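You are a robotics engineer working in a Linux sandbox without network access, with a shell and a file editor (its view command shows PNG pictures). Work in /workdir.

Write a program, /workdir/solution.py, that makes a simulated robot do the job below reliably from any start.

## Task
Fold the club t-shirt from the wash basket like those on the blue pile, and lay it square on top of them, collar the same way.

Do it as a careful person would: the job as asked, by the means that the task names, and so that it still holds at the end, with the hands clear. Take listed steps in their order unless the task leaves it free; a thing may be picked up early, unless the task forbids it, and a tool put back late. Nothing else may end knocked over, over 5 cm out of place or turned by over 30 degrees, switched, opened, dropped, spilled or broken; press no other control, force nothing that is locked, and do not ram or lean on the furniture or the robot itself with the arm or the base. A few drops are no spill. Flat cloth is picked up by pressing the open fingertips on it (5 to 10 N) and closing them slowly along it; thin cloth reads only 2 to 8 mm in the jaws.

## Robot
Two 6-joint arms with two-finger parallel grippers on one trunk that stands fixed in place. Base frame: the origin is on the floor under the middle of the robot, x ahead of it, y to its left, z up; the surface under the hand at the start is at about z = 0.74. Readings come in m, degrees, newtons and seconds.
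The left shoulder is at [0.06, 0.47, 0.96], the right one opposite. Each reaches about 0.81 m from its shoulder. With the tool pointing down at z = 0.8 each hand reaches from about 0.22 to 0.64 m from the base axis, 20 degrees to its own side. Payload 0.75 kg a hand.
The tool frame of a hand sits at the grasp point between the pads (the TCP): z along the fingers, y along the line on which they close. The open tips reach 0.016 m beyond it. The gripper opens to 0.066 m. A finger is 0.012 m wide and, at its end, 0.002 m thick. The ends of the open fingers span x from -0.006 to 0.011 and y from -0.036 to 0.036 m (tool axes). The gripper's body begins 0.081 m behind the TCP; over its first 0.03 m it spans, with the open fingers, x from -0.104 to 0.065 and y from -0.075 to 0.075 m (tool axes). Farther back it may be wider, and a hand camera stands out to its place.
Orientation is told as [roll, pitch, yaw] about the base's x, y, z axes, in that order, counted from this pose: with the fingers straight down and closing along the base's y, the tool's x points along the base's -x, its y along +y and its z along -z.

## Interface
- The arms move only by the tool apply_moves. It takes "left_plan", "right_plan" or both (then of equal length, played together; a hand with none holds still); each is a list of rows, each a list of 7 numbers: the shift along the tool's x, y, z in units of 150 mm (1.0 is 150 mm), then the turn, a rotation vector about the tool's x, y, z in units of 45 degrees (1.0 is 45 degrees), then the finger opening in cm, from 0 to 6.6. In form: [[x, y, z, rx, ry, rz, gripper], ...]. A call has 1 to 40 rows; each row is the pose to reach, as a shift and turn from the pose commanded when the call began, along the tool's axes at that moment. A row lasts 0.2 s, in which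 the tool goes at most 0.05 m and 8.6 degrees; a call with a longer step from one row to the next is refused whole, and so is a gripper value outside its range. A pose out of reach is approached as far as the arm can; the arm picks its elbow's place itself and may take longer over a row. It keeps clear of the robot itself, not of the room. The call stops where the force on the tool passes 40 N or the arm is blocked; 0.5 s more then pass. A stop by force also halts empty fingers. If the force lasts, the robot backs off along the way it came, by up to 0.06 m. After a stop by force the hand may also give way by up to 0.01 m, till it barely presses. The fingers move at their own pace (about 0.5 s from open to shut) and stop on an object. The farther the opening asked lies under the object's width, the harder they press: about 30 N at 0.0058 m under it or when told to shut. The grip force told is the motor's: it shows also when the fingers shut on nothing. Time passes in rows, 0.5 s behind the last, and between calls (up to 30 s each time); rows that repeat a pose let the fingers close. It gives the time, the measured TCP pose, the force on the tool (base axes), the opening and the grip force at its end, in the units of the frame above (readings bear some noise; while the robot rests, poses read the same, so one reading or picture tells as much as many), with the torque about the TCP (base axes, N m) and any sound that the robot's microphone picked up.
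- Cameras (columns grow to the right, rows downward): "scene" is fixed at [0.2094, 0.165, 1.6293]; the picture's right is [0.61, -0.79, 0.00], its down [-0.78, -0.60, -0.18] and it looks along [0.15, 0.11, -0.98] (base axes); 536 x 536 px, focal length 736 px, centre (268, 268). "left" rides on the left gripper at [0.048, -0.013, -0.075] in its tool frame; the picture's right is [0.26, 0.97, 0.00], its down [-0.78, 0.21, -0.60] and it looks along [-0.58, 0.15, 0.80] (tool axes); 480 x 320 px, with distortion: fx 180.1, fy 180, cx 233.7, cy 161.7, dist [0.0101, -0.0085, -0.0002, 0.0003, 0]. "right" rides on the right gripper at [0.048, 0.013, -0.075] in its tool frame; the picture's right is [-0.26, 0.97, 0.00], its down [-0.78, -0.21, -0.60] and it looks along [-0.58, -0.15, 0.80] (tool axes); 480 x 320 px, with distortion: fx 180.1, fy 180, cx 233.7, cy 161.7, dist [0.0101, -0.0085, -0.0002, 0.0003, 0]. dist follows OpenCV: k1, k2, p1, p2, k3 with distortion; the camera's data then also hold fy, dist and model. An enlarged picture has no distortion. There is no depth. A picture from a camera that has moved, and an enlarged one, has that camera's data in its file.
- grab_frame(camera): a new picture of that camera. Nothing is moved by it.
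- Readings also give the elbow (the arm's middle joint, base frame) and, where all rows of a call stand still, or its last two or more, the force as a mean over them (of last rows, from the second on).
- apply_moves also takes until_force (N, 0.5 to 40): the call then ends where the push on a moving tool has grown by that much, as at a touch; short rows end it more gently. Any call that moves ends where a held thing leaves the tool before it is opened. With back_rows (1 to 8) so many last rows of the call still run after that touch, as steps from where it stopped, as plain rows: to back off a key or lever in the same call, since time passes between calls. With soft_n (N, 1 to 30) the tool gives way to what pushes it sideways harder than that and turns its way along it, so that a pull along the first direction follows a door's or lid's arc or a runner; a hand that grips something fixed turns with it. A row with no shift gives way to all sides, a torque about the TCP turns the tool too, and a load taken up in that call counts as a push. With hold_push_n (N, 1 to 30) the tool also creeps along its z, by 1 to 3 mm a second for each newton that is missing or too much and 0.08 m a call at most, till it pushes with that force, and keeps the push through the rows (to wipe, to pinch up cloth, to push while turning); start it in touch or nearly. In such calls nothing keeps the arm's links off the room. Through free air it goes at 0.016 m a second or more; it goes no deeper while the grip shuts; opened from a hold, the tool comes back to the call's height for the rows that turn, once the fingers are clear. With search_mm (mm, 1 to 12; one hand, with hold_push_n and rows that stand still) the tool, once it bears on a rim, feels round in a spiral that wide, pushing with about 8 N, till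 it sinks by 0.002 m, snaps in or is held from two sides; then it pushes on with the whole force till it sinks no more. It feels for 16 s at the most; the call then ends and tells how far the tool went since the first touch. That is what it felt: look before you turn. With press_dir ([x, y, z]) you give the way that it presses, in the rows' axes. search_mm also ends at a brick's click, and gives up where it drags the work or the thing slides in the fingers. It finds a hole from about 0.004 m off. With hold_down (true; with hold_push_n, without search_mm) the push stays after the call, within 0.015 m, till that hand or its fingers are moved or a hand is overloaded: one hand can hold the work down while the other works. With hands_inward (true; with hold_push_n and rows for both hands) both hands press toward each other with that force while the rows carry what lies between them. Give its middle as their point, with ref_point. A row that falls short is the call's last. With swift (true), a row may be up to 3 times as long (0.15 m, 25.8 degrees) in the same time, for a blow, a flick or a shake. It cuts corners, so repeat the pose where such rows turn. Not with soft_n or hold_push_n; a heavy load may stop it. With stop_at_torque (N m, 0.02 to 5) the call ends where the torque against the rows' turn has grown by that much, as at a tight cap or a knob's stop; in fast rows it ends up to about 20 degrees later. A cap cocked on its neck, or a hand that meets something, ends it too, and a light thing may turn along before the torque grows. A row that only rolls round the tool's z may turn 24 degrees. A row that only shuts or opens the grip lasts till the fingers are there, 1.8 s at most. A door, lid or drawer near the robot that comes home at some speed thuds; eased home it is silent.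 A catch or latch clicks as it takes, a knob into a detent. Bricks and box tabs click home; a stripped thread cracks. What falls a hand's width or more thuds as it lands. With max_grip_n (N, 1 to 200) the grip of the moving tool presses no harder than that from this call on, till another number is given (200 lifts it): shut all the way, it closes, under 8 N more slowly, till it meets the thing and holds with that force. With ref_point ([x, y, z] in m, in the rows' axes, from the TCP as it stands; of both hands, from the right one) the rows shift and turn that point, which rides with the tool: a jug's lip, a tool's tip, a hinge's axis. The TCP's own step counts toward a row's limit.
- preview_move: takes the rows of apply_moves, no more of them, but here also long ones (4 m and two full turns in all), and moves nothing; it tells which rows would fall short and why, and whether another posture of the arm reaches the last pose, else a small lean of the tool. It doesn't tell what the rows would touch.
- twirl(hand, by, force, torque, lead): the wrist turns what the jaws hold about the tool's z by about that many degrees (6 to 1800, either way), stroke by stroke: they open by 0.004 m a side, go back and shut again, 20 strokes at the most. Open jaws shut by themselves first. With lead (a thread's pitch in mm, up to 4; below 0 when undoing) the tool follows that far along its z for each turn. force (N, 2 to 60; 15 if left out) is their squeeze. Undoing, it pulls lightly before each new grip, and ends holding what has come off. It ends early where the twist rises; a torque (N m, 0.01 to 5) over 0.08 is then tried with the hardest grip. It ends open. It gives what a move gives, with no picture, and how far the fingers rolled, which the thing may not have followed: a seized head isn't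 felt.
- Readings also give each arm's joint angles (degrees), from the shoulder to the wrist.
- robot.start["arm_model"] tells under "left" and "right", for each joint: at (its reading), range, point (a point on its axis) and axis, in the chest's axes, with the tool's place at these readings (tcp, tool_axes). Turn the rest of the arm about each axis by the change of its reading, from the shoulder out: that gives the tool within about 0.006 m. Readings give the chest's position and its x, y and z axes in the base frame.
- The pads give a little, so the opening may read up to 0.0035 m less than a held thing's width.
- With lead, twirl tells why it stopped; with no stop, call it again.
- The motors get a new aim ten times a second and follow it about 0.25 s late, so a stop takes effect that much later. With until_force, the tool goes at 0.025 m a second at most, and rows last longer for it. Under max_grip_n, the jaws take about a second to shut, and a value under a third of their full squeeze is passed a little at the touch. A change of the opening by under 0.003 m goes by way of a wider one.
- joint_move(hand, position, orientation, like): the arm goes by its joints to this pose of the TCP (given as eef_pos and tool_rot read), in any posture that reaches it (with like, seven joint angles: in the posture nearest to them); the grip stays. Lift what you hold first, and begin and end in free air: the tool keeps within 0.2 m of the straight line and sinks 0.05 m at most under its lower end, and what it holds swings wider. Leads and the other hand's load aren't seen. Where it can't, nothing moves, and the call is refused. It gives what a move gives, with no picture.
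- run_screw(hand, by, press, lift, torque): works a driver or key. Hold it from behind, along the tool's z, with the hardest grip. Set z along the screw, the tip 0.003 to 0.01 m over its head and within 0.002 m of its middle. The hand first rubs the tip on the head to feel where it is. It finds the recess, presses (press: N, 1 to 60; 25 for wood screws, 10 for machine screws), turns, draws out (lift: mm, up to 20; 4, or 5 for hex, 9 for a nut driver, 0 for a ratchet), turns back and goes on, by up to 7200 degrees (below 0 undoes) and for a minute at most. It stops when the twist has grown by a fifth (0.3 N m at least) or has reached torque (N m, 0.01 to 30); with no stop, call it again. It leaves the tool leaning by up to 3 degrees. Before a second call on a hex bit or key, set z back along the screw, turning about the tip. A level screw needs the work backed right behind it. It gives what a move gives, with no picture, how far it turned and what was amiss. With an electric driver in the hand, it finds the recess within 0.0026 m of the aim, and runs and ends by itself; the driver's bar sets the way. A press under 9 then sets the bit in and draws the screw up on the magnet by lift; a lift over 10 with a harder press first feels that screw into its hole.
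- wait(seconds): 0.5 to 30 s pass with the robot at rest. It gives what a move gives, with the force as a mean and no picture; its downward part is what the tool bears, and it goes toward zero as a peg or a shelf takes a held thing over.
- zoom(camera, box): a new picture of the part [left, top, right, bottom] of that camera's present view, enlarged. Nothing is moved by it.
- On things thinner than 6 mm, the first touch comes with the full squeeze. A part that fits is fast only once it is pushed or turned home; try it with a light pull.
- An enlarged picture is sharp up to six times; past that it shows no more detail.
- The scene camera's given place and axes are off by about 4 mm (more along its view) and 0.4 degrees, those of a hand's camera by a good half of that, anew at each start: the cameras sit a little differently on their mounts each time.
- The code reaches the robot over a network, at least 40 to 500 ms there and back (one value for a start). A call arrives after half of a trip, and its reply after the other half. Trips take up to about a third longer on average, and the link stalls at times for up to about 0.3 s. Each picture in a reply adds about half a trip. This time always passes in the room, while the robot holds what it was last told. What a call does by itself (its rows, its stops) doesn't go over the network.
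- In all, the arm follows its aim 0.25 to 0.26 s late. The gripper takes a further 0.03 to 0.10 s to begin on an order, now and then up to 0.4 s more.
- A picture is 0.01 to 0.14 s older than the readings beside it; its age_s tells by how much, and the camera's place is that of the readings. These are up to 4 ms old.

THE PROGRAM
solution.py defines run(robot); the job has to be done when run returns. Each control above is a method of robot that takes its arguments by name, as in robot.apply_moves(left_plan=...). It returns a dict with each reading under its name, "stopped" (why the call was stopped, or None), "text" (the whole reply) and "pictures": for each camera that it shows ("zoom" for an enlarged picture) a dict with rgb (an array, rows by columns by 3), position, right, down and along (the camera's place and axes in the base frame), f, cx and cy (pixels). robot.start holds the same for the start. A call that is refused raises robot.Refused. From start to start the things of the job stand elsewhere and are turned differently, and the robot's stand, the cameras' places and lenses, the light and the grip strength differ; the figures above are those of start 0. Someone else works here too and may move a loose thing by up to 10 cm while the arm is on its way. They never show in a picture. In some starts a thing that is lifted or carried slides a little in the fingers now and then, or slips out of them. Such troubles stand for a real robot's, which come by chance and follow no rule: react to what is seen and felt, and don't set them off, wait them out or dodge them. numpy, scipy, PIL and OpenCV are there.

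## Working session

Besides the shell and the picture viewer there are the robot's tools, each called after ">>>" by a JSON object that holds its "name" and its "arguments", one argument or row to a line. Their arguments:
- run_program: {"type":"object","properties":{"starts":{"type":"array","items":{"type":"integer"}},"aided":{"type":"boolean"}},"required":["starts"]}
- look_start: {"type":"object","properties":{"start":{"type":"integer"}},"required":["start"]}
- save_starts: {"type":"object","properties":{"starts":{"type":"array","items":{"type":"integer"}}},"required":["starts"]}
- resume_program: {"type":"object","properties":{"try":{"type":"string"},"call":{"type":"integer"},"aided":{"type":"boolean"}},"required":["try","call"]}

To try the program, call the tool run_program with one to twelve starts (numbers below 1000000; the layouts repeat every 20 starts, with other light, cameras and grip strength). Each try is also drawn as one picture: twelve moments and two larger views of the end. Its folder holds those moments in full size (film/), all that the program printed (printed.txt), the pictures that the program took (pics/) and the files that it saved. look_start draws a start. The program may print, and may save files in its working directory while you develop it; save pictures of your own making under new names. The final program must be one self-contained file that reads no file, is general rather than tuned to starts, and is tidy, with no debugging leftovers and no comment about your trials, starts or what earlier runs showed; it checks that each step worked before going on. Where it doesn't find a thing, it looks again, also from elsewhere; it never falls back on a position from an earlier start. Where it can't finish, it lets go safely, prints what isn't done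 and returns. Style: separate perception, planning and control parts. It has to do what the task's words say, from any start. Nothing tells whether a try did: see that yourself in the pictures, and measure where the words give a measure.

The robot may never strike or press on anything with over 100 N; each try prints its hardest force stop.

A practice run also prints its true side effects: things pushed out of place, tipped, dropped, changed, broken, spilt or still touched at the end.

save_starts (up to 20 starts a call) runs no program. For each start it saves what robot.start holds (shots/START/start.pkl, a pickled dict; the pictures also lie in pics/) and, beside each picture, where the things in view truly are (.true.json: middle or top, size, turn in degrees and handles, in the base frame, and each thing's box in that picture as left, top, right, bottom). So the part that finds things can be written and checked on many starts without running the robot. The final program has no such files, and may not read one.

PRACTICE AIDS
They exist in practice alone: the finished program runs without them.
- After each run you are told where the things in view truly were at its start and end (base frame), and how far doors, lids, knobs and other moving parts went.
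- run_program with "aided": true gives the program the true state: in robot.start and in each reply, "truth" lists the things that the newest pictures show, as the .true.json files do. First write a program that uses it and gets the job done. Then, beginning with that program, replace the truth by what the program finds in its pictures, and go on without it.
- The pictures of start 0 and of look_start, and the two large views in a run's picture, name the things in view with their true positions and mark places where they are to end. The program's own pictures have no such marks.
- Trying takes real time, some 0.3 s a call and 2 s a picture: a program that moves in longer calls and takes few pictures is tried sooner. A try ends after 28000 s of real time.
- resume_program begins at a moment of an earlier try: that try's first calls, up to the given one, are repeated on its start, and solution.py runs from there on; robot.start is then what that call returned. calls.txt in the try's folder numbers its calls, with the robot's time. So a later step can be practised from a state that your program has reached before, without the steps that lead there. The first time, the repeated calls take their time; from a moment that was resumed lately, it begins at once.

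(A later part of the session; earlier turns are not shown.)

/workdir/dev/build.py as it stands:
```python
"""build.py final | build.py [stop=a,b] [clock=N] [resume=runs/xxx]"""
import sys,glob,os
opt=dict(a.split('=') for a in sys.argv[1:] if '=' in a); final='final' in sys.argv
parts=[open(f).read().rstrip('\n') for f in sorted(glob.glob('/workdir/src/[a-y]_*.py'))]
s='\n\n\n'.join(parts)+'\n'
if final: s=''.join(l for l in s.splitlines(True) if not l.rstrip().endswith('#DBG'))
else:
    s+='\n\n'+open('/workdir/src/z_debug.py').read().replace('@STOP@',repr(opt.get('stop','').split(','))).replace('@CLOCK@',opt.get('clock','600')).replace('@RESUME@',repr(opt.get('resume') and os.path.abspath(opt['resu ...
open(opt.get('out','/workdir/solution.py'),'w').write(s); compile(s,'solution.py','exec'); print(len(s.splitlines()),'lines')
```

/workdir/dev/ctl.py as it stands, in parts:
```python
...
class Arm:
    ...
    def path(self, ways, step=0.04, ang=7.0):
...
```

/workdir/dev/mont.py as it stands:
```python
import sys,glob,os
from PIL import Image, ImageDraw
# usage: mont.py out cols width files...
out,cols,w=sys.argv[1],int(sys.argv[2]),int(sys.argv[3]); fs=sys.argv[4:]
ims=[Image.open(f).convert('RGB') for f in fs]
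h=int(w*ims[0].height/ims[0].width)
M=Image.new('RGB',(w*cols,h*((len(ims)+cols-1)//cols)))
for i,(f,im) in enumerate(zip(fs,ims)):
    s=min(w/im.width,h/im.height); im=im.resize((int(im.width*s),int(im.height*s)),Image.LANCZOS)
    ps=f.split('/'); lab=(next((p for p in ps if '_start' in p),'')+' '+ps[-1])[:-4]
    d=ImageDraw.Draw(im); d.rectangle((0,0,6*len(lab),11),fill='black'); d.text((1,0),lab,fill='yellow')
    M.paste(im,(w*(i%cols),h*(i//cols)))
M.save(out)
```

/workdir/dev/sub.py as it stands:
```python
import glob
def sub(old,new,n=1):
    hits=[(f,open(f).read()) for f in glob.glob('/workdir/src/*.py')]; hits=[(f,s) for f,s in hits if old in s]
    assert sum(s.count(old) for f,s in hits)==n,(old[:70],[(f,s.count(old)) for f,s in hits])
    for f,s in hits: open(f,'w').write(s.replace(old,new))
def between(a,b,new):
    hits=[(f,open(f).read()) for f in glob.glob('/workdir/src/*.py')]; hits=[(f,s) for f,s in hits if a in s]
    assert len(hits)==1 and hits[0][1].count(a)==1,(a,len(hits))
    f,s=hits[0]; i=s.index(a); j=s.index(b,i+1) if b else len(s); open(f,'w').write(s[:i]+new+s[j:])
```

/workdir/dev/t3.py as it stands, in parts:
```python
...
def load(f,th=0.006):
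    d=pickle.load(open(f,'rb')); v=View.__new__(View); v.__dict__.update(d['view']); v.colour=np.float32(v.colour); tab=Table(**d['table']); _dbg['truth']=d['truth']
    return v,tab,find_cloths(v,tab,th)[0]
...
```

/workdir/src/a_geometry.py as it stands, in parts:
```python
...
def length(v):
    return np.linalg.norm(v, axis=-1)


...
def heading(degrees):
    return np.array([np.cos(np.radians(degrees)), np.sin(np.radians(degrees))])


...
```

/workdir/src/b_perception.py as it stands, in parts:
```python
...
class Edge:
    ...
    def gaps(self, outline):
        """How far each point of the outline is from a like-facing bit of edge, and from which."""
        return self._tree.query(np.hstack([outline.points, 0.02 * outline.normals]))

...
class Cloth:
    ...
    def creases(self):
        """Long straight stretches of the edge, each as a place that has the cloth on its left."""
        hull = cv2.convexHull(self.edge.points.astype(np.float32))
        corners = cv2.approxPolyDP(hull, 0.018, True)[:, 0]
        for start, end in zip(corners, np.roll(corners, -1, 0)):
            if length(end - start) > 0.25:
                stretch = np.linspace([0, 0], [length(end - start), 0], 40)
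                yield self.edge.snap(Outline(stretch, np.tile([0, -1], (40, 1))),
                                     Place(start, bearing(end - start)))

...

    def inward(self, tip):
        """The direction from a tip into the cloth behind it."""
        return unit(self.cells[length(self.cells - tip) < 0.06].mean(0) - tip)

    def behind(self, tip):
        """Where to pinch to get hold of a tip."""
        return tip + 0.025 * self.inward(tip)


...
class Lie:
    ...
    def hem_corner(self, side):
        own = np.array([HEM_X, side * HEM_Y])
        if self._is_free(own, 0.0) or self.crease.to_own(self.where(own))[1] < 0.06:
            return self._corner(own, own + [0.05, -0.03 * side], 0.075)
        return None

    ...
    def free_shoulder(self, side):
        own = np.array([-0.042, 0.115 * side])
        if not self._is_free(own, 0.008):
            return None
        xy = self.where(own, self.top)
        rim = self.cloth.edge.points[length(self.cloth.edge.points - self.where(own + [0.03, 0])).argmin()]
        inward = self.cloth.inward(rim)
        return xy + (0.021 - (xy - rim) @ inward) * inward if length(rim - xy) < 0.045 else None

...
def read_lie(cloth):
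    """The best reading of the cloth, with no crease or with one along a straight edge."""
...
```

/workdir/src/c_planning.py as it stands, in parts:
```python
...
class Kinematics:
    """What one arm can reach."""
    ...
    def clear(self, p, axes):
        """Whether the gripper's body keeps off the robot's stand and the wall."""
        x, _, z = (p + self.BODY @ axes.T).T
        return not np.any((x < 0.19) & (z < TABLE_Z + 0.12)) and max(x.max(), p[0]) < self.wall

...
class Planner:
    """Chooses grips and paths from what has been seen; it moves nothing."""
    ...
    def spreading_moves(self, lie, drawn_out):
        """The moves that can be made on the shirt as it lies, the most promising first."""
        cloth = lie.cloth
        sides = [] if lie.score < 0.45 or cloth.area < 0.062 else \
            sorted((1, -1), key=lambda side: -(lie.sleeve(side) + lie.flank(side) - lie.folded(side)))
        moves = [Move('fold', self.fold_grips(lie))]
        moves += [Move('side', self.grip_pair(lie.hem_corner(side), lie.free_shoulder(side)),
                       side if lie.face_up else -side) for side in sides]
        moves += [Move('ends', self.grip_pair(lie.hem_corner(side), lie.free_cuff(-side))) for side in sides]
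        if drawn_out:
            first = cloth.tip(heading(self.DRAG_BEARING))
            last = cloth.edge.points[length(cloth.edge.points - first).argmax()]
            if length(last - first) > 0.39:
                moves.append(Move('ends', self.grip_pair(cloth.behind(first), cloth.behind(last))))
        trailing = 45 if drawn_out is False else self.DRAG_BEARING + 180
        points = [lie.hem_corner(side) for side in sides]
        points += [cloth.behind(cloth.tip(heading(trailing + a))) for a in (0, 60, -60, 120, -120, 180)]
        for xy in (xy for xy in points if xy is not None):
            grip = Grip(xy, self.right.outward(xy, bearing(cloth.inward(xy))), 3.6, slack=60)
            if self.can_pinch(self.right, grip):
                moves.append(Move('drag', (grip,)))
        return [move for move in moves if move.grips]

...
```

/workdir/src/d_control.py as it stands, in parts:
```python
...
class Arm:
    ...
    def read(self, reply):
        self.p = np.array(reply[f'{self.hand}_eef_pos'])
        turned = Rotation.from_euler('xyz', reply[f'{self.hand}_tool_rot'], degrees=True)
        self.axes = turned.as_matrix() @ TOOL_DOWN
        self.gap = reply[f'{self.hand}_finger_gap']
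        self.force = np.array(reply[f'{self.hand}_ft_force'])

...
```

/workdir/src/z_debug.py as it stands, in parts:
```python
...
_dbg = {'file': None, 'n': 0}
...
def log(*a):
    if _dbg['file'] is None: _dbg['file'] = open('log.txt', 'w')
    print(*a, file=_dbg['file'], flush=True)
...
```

View /tmp/m1.png

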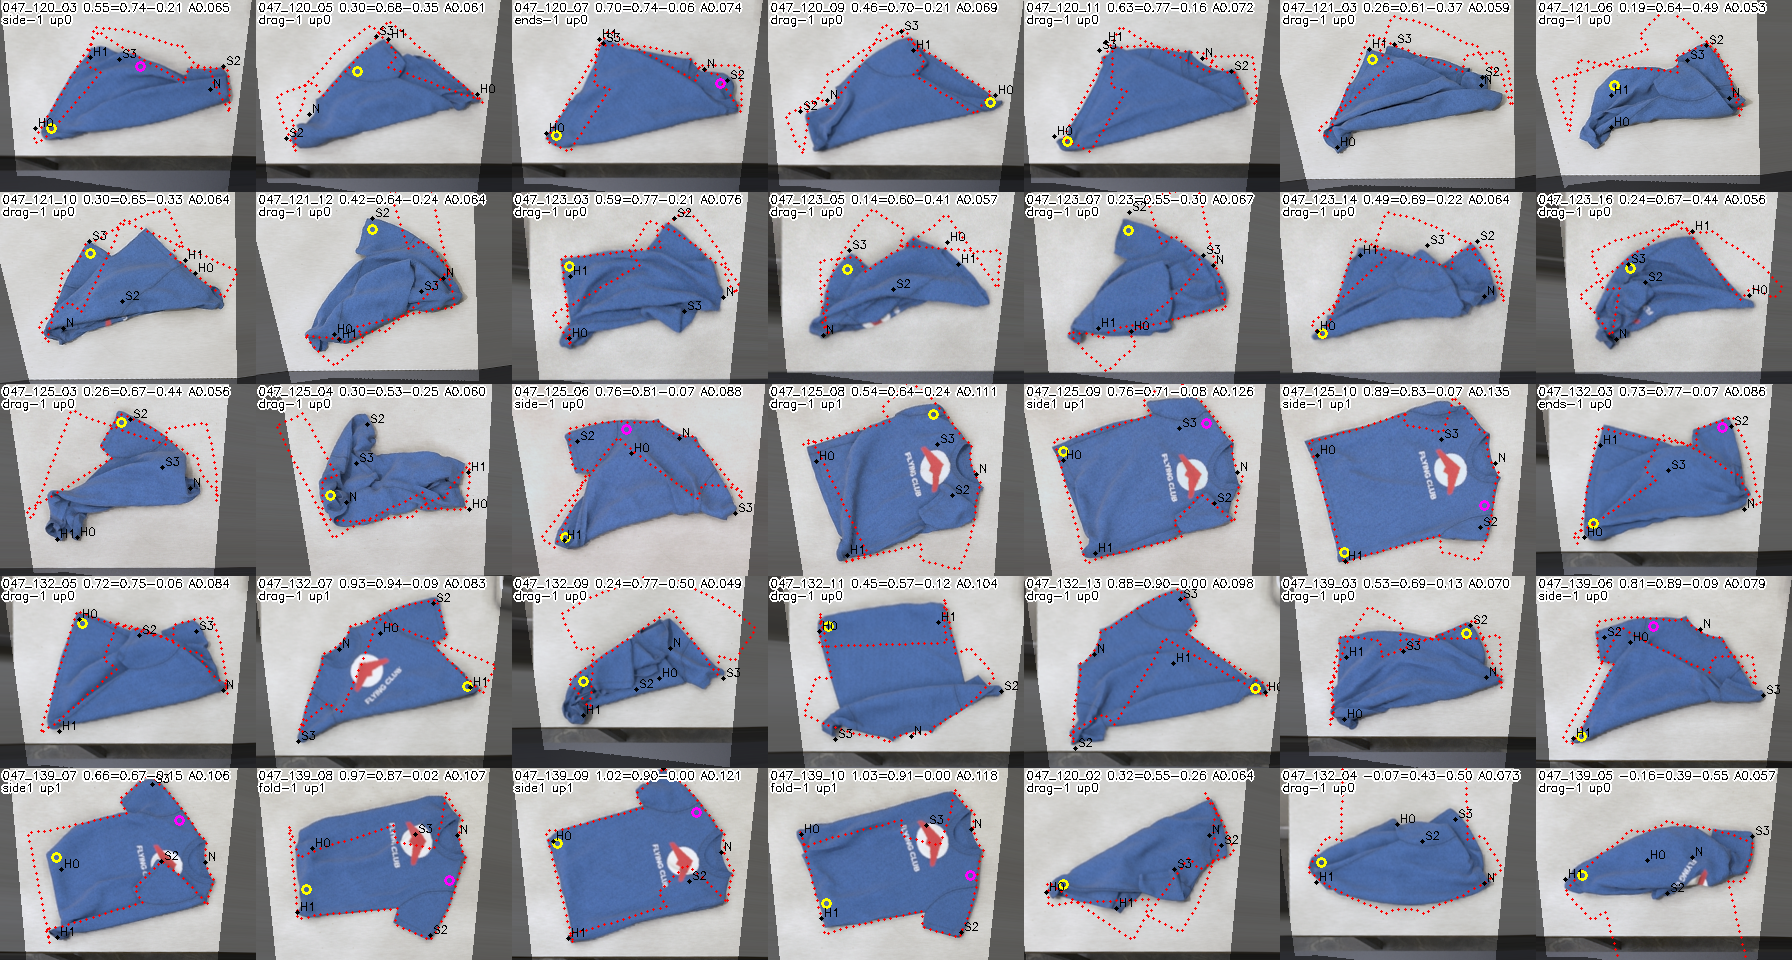

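```bash
cd /workdir/dev; cat > /tmp/e3.py <<'EOF'
from sub import *
sub('''        """Long straight stretches of the edge, each as a place that has the cloth on its left."""''','''        """Long straight stretches of the edge that run along the table; the cloth is on their left."""''')
sub("            if length(end - start) > 0.25:","            if abs(end[1] - start[1]) > 0.22:")
sub('''    def inward(self, tip):''','''    def corners(self, direction):
        """The corners of the cloth, sharp ones that stand out that way first."""
        def merit(tip):
            fullness = np.sum(length(self.cells - tip) < 0.045) * (self.cover.patch.cell / 0.045) ** 2 / np.pi
            return tip @ direction - 2.5 * max(fullness - 0.3, 0)

        corners = []
        for tip in sorted((self.tip(heading(a)) for a in range(0, 360, 15)), key=merit, reverse=True):
            if all(length(tip - other) > 0.05 for other in corners):
                corners.append(tip)
        return corners

    def inward(self, tip):''')
sub("[cloth.behind(cloth.tip(heading(trailing + a))) for a in (0, 60, -60, 120, -120, 180)]","[cloth.behind(tip) for tip in cloth.corners(heading(trailing))]")
sub("trailing = 45 if","trailing = 35 if")
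EOF
PYTHONPATH=. python3 /tmp/e3.py; cat > /tmp/q.py <<'EOF'
import sys; sys.path.insert(0,'/workdir/dev')
from t3 import *
for k in open('/tmp/sel.txt').read().split()+[f'{s}_01' for s in (120,121,123,125,132,139)]:
    v,tab,c=load(f'/workdir/data/047_{k}_lie.pkl'); l=read_lie(c); plan=Planner(Kinematics('left'),Kinematics('right'),tab)
    import t3; t=t3._dbg['truth']; P=np.array(t['own_corners']+[t['neck']])[:,:2]
    nm=lambda xy: ('H0','H1','S2','S3','N')[length(P-xy).argmin()]+f':{100*length(P-xy).min():.0f}'
    mv=plan.spreading_moves(l,None if k.endswith('01') else False)[0]
    print(k,f'{l.score:.2f}',mv.name,[nm(g.xy) for g in mv.grips], *([(l.hem_corner(s),l.free_shoulder(s)) for s in (1,-1)] if k in ('123_03','132_03','132_05','123_14') else []))
EOF
python3 -W ignore /tmp/q.py
```

```text
120_03 0.55 side ['H0:4', 'S3:6']
120_05 0.30 drag ['S2:4']
120_07 0.70 ends ['H0:3', 'S2:2']
120_09 0.46 drag ['H0:2']
120_11 0.63 drag ['H0:3']
121_03 0.26 drag ['H1:2']
121_06 0.19 drag ['H0:6']
121_10 0.30 drag ['S3:3']
121_12 0.41 drag ['S2:2']
123_03 0.59 drag ['H1:2'] (array([0.462, 0.044]), None) (array([0.284, 0.046]), None)
123_05 0.14 drag ['H0:8']
123_07 0.41 drag ['S2:4']
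123_14 0.49 drag ['H0:1'] (array([0.276, 0.033]), None) (array([ 0.463, -0.072]), None)
123_16 0.24 drag ['N:2']
125_03 0.26 drag ['S2:2']
125_04 0.30 drag ['H1:4']
125_06 0.76 side ['H1:1', 'H0:6']
125_08 0.43 drag ['H1:1']
125_09 0.76 side ['H0:2', 'S3:7']
125_10 0.89 side ['H1:2', 'S2:5']
132_03 0.73 ends ['H0:4', 'S2:2'] (array([ 0.529, -0.054]), array([ 0.451, -0.362])) (array([ 0.311, -0.016]), None)
132_05 0.72 drag ['H0:1'] (array([ 0.54 , -0.078]), array([ 0.419, -0.416])) (array([ 0.302, -0.01 ]), None)
132_07 0.93 drag ['H1:1']
132_09 0.24 drag ['H1:1']
132_11 0.45 drag ['H0:3']
132_13 0.88 drag ['H0:3']
139_03 0.53 drag ['S2:2']
139_06 0.81 side ['H1:2', 'H0:7']
139_07 0.66 side ['H0:3', 'S3:11']
139_08 0.97 fold ['H1:6', 'N:11']
139_09 1.02 side ['H0:1', 'N:12']
139_10 1.03 fold ['H1:4', 'N:11']
120_02 0.32 drag ['H0:3']
132_04 -0.07 drag ['H1:4']
139_05 0.29 drag ['H1:2']
120_01 0.03 drag ['S3:2']
121_01 -0.30 drag ['H0:2']
123_01 -0.29 drag ['H0:2']
125_01 -0.43 drag ['H1:3']
132_01 0.07 drag ['H0:3']
139_01 -0.28 drag ['H0:1']
```

```bash
cd /workdir/dev; cat > /tmp/e4.py <<'EOF'
from sub import *
sub("sides = [] if lie.score < 0.45 or cloth.area < 0.062 else","sides = [] if lie.score + 5 * cloth.area < 0.8 or cloth.area < 0.06 else")
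sub("if length(rim - xy) < 0.045 else None","if length(rim - xy) < 0.06 else None")
EOF
PYTHONPATH=. python3 /tmp/e4.py; cd ..; python3 dev/build.py clock=380
```

```text
1595 lines
```

>>> {"name": "run_program", "arguments": {
  "starts": [140,142,143,144,148,150],
  "aided": true
}}

```text
start 140: the program ran to its end; ended at 391 s after 221 calls; force stops 0; side effects: none; picture: runs/048_start140/film.png
truly, at the start (base frame, m): blue club t-shirt middle [0.428, 0.219, 0.776], its own corners (two of the hem, then the upper outer ends) [[0.397, 0.19, 0.746], [0.416, 0.246, 0.745], [0.411, 0.309, 0.745], [0.458, 0.166, 0.745]], the middle of its top edge [0.451, 0.279, 0.769], 19% lying open; wash basket middle [0.419, 0.222, 0.77], turned -99.0 degrees
truly, at the end (base frame, m): blue club t-shirt middle [0.406, -0.303, 0.753], its own corners (two of the hem, then the upper outer ends) [[0.468, -0.271, 0.742], [0.44, -0.415, 0.742], [0.483, -0.316, 0.745], [0.456, -0.35, 0.744]], the middle of its top edge [0.531, -0.293, 0.742], 33% lying open; folded blue t-shirt middle [0.431, -0.585, 0.75], turned -91.0 degrees
spread: stopped in row 17 (right hand): the arm was blocked; the commanded pose is now the measured 
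letting go: stopped in row 2 (right hand): the arm was blocked; the commanded pose is now the measur
letting go: stopped in row 1 (right hand): the arm was blocked; the commanded pose is now the measur
spread: a pinch came up empty

start 142: the program ran to its end; ended at 289 s after 164 calls; force stops 0; side effects: none; picture: runs/048_start142/film.png
truly, at the start (base frame, m): blue club t-shirt middle [0.466, -0.097, 0.776], its own corners (two of the hem, then the upper outer ends) [[0.449, -0.136, 0.746], [0.445, -0.078, 0.745], [0.414, -0.022, 0.745], [0.515, -0.134, 0.745]], the middle of its top edge [0.463, -0.033, 0.769], 20% lying open; wash basket middle [0.456, -0.098, 0.77], turned -75.0 degrees
truly, at the end (base frame, m): blue club t-shirt middle [0.467, -0.857, 0.791], its own corners (two of the hem, then the upper outer ends) [[0.562, -0.773, 0.75], [0.575, -0.935, 0.756], [0.554, -0.848, 0.775], [0.536, -0.845, 0.781]], the middle of its top edge [0.532, -0.896, 0.796], 26% lying open

start 143: the program ran to its end; ended at 247 s after 146 calls; force stops 0; side effects: none; picture: runs/048_start143/film.png
truly, at the start (base frame, m): blue club t-shirt middle [0.437, -0.105, 0.776], its own corners (two of the hem, then the upper outer ends) [[0.398, -0.122, 0.746], [0.435, -0.076, 0.745], [0.45, -0.014, 0.745], [0.449, -0.165, 0.745]], the middle of its top edge [0.478, -0.055, 0.769], 20% lying open; wash basket middle [0.429, -0.099, 0.77], turned -118.0 degrees
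truly, at the end (base frame, m): blue club t-shirt middle [0.405, -0.829, 0.795], its own corners (two of the hem, then the upper outer ends) [[0.503, -0.757, 0.772], [0.526, -0.873, 0.776], [0.469, -0.835, 0.801], [0.459, -0.819, 0.787]], the middle of its top edge [0.479, -0.817, 0.788], 28% lying open

start 144: the program ran to its end; ended at 305 s after 174 calls; force stops 0; side effects: none; picture: runs/048_start144/film.png
truly, at the start (base frame, m): blue club t-shirt middle [0.426, -0.02, 0.776], its own corners (two of the hem, then the upper outer ends) [[0.389, -0.041, 0.746], [0.421, 0.009, 0.745], [0.43, 0.072, 0.745], [0.443, -0.079, 0.745]], the middle of its top edge [0.462, 0.033, 0.769], 19% lying open; wash basket middle [0.417, -0.015, 0.77], turned -112.0 degrees
truly, at the end (base frame, m): blue club t-shirt middle [0.382, -0.787, 0.795], its own corners (two of the hem, then the upper outer ends) [[0.496, -0.718, 0.784], [0.435, -0.863, 0.797], [0.479, -0.802, 0.781], [0.427, -0.805, 0.787]], the middle of its top edge [0.479, -0.769, 0.788], 28% lying open

start 148: the program ran to its end; ended at 272 s after 156 calls; force stops 0; side effects: none; picture: runs/048_start148/film.png
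truly, at the start (base frame, m): blue club t-shirt middle [0.451, 0.123, 0.776], its own corners (two of the hem, then the upper outer ends) [[0.437, 0.082, 0.746], [0.428, 0.141, 0.745], [0.393, 0.194, 0.745], [0.503, 0.09, 0.745]], the middle of its top edge [0.443, 0.186, 0.769], 20% lying open; wash basket middle [0.441, 0.121, 0.77], turned -71.0 degrees
truly, at the end (base frame, m): blue club t-shirt middle [0.359, -0.631, 0.795], its own corners (two of the hem, then the upper outer ends) [[0.444, -0.586, 0.795], [0.453, -0.717, 0.789], [0.429, -0.623, 0.788], [0.395, -0.626, 0.786]], the middle of its top edge [0.467, -0.619, 0.783], 28% lying open
spread: a pose was out of reach

start 150: the program ran to its end; ended at 264 s after 150 calls; force stops 0; side effects: none; picture: runs/048_start150/film.png
truly, at the start (base frame, m): blue club t-shirt middle [0.462, 0.105, 0.776], its own corners (two of the hem, then the upper outer ends) [[0.43, 0.077, 0.746], [0.451, 0.132, 0.745], [0.448, 0.195, 0.745], [0.491, 0.051, 0.745]], the middle of its top edge [0.487, 0.164, 0.769], 20% lying open; wash basket middle [0.453, 0.108, 0.77], turned -100.0 degrees
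truly, at the end (base frame, m): blue club t-shirt middle [0.419, -0.676, 0.799], its own corners (two of the hem, then the upper outer ends) [[0.51, -0.622, 0.783], [0.478, -0.721, 0.797], [0.52, -0.694, 0.791], [0.418, -0.679, 0.802]], the middle of its top edge [0.519, -0.642, 0.811], 26% lying open
```

```bash
cd /workdir; cat > dev/sum.py <<'EOF'
import sys,re,glob
for d in sorted(glob.glob(f'/workdir/runs/{sys.argv[1]}_*')):
    out=[]; gaps={}
    def flush():
        if gaps and out: out[-1]+='('+' '.join(f'{h}{g}' for h,g in gaps.items())+')'
        gaps.clear()
    for l in open(d+'/log.txt'):
        w=l.split()
        if l.startswith('LIE'): flush(); out.append(f"{w[1]} {w[3].split('=')[0]} A{re.search(r' A 0([.0-9]+)',l)[1]}")
        elif l.startswith('STEP'):
            flush()
            if w[1] not in ('spread','survey','park_basket','return_basket'): out.append(f'{w[1]}@{float(w[3]):.0f}')
            step=w[1]
        elif l.startswith('SETBACK'): flush(); out.append('!!'+l[8:60].strip())
        elif l.startswith('END'): flush(); out.append(l.strip())
        elif l.startswith('NOTE'): flush(); out.append(l[5:].strip())
        elif l.startswith('FOLDED') and 'pile' not in l: flush(); out.append(re.sub(r'\s+',' ',l.split('TRUE')[0].split('|',2)[2].replace('|',' ').replace('0.','.')).strip())
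        m=re.match(r'\s+[\d.]+ ([lr]) .* gap ([\d.]+)',l)
        if m and float(m[2])<15 and out and 'basket' not in step: gaps.setdefault(m[1],m[2])
    flush(); print('==',d.split('start')[1],' | '.join(out))
EOF
python3 dev/sum.py 048
```

```text
== 140 DRAG -0.15 A.044(r2.7) | !!stopped in row 17 (right hand): the arm was blocked;(r2.7) | DRAG -0.16 A.048(r3.8) | ENDS 0.14 A.046(r6.1 l3.8) | DRAG 0.08 A.037(r2.7) | ENDS 0.22 A.054(r3.4 l2.3) | SIDE-1 0.85 A.079(r3.4 l3.8) | DRAG 0.22 A.045(r4.6) | DRAG 0.33 A.053(r0.0) | !!a pinch came up empty(r0.0) | ENDS 0.35 A.053(r4.9 l3.4) | SIDE-1 0.66 A.067(r1.9 l3.4) | SIDE+1 0.56 A.109(r2.3 l1.9) | FOLD 0.85 A.117(r4.2 l4.6) | halve@355 | L .415 W .170 b .023 d .016 em [.008 .016](l4.9 r4.9) | turn_packet@376 | L .237 W .209 b .015 d .017 em [.006 .025]
== 142 DRAG -0.26 A.046(r4.2) | ENDS 0.32 A.043(r6.2 l8.3) | DRAG 0.53 A.070(r4.6) | ENDS 0.20 A.049(r3.2 l6.2) | SIDE+1 1.06 A.092(r4.1 l3.8) | FOLD 0.90 A.115(r3.6 l4.1) | halve@199 | L .429 W .174 b .010 d .010 em [-.001 .003](l4.9 r4.9) | turn_packet@219 | L .231 W .209 b .007 d .014 em [-.004 .005] | launch@253 | L .230 W .209 b .009 d .016 em [.006 .002] | stack@270 | L .228 W .206 b .012 d .017 em [.01 .001](r2.7) | check@286 | L .261 W .184 b .018 d .020 em [-.011 -.02 ] | END 289.0
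== 143 DRAG -0.32 A.042(r4.7) | ENDS 0.44 A.066(r3.2 l3.2) | SIDE+1 1.06 A.090(r3.2 l3.6) | FOLD 1.04 A.121(r3.8 l4.9) | halve@139 | L .426 W .186 b .010 d .010 em [-.003 .01 ](l6.3 r6.7) | turn_packet@162 | L .222 W .212 b .008 d .015 em [-.005 .011] | launch@207 | L .214 W .213 b .010 d .030 em [.011 .008] | stack@226 | L .210 W .201 b .011 d .017 em [.013 .009](r3.4) | check@244 | L .245 W .178 b .028 d .016 em [-.028 .003] | END 246.4
== 144 DRAG 0.17 A.045(r3.0) | ENDS 0.36 A.060(r3.5 l3.8) | SIDE+1 1.07 A.098(r3.8 l3.0) | SIDE+1 0.64 A.123(r4.9 l4.1) | FOLD 1.07 A.115(r3.2 l3.0) | halve@193 | L .430 W .176 b .012 d .014 em [-.002 .02 ](l5.1 r6.2) | turn_packet@214 | L .245 W .197 b .014 d .017 em [-.01 .027] | launch@262 | L .246 W .208 b .015 d .026 em [.003 .026] | stack@280 | L .239 W .207 b .013 d .027 em [.01 .024](r8.4) | check@302 | L .238 W .188 b .021 d .015 em [-.001 .015] | END 304.2
== 148 DRAG -0.30 A.046(r4.4) | ENDS 0.29 A.054(r4.0 l3.3) | !!a pose was out of reach(l3.3 r3.5) | SIDE+1 1.07 A.098(r6.4 l4.0) | FOLD 1.01 A.117(r4.0 l4.4) | halve@161 | L .435 W .182 b .007 d .012 em [-.004 .01 ](l6.6 r7.3) | turn_packet@184 | L .227 W .205 b .007 d .011 em [-.005 .013] | launch@232 | L .225 W .204 b .008 d .011 em [.006 .009] | stack@249 | L .220 W .202 b .008 d .014 em [.011 .009](r6.8) | check@270 | L .218 W .199 b .016 d .015 em [-.004 .01 ] | END 271.9
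== 150 DRAG -0.33 A.046(r3.1) | ENDS 0.41 A.053(r3.9 l4.2) | SIDE+1 1.05 A.090(r3.6 l3.6) | FOLD 1.03 A.122(r3.4 l3.9) | halve@151 | L .435 W .202 b .018 d .015 em [-.01 .01](l7.3 r6.8) | turn_packet@180 | L .239 W .237 b .012 d .020 em [-.01 .017] | launch@227 | L .240 W .246 b .012 d .025 em [-.005 .018] | stack@244 | L .237 W .240 b .012 d .023 em [-.004 .019](r4.4) | check@262 | L .237 W .199 b .017 d .023 em [-.001 .012] | END 263.9
```

```bash
cd /workdir; python3 dev/mont.py /tmp/m1.png 6 320 $(ls runs/048_*/d*_strip.png) $(for d in runs/048_*; do ls $d/d*_packet.png | head -1; done)  runs/048_start140/d001_pile.png $(ls runs/048_*/d*_top.png); grep -h -B3 -A3 TEXT runs/048_start140/log.txt | cut -c1-260 | head -24;  grep -h -B4 -A2 TEXT runs/048_start148/log.txt | cut -c1-400
```

```text
  70.0 r [ 0.65 -0.21  0.99] e[  0   5 -13] F[-2 -1  0] tilt 36 gap 2.7 t10
  72.6 r [ 0.706 -0.39   1.32 ] e[ 11   5 -12] F[0 1 2] tilt 81 gap 2.7 t12
  76.8 r [0.356 0.11  0.77 ] e[ 194 -195  168] F[ 0 -2  0] tilt 22 gap 2.7 t21
TEXT clock: 76.8
left_eef_pos: [0.2515, 0.5984, 1.0655]
left_tool_rot: [0.1, 0.8, 29.6]
left_ft_force: [0.1, -0.2, -0.2]
--
right_ft_force: [-0.2, -2.2, 
SETBACK stopped in row 17 (right hand): the arm was blocked; the commanded pose is now the measured one
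  79.1 r [0.4  0.02 0.78] e[  88 -144  121] F[-80 -52 -12] tilt 23 gap 2.7 t10
TEXT clock: 79.1
left_eef_pos: [0.2516, 0.5984, 1.0655]
left_tool_rot: [0.1, 0.8, 29.6]
left_ft_force: [-0.5, -0.1, -0.3]
--
right_tool_rot: [22.8, 0.3, 65.5]
right_ft_force: [-80.5, -51.5
  80.7 r [0.4  0.02 0.78] e[  48 -161  139] F[-61 -36 -10] tilt 34 gap 2.7 t7
TEXT clock: 80.7
left_eef_pos: [0.2516, 0.5984, 1.0655]
left_tool_rot: [0.1, 0.8, 29.6]
left_ft_force: [-0.1, -0.8, -0.4]
  96.1 l [0.55 0.09 1.12] e[ -1  -1 -15] F[-3  3 -3] tilt 36 gap 3.3 t18
  96.1 r [ 0.656 -0.371  1.12 ] e[  3   1 -14] F[-3  0 -1] tilt 32 gap 3.5 t18
  100.0 l [0.224 0.09  0.77 ] e[6 2 0] F[ 0 -1  0] tilt 15 gap 3.3 t19
  100.0 r [ 0.249 -0.382  0.77 ] e[ 4 -1  5] F[1 0 1] tilt 15 gap 3.5 t19
TEXT clock: 100.0
left_eef_pos: [0.2297, 0.0923, 0.7696]
left_tool_rot: [0.1, -14.8, -86.6]
```

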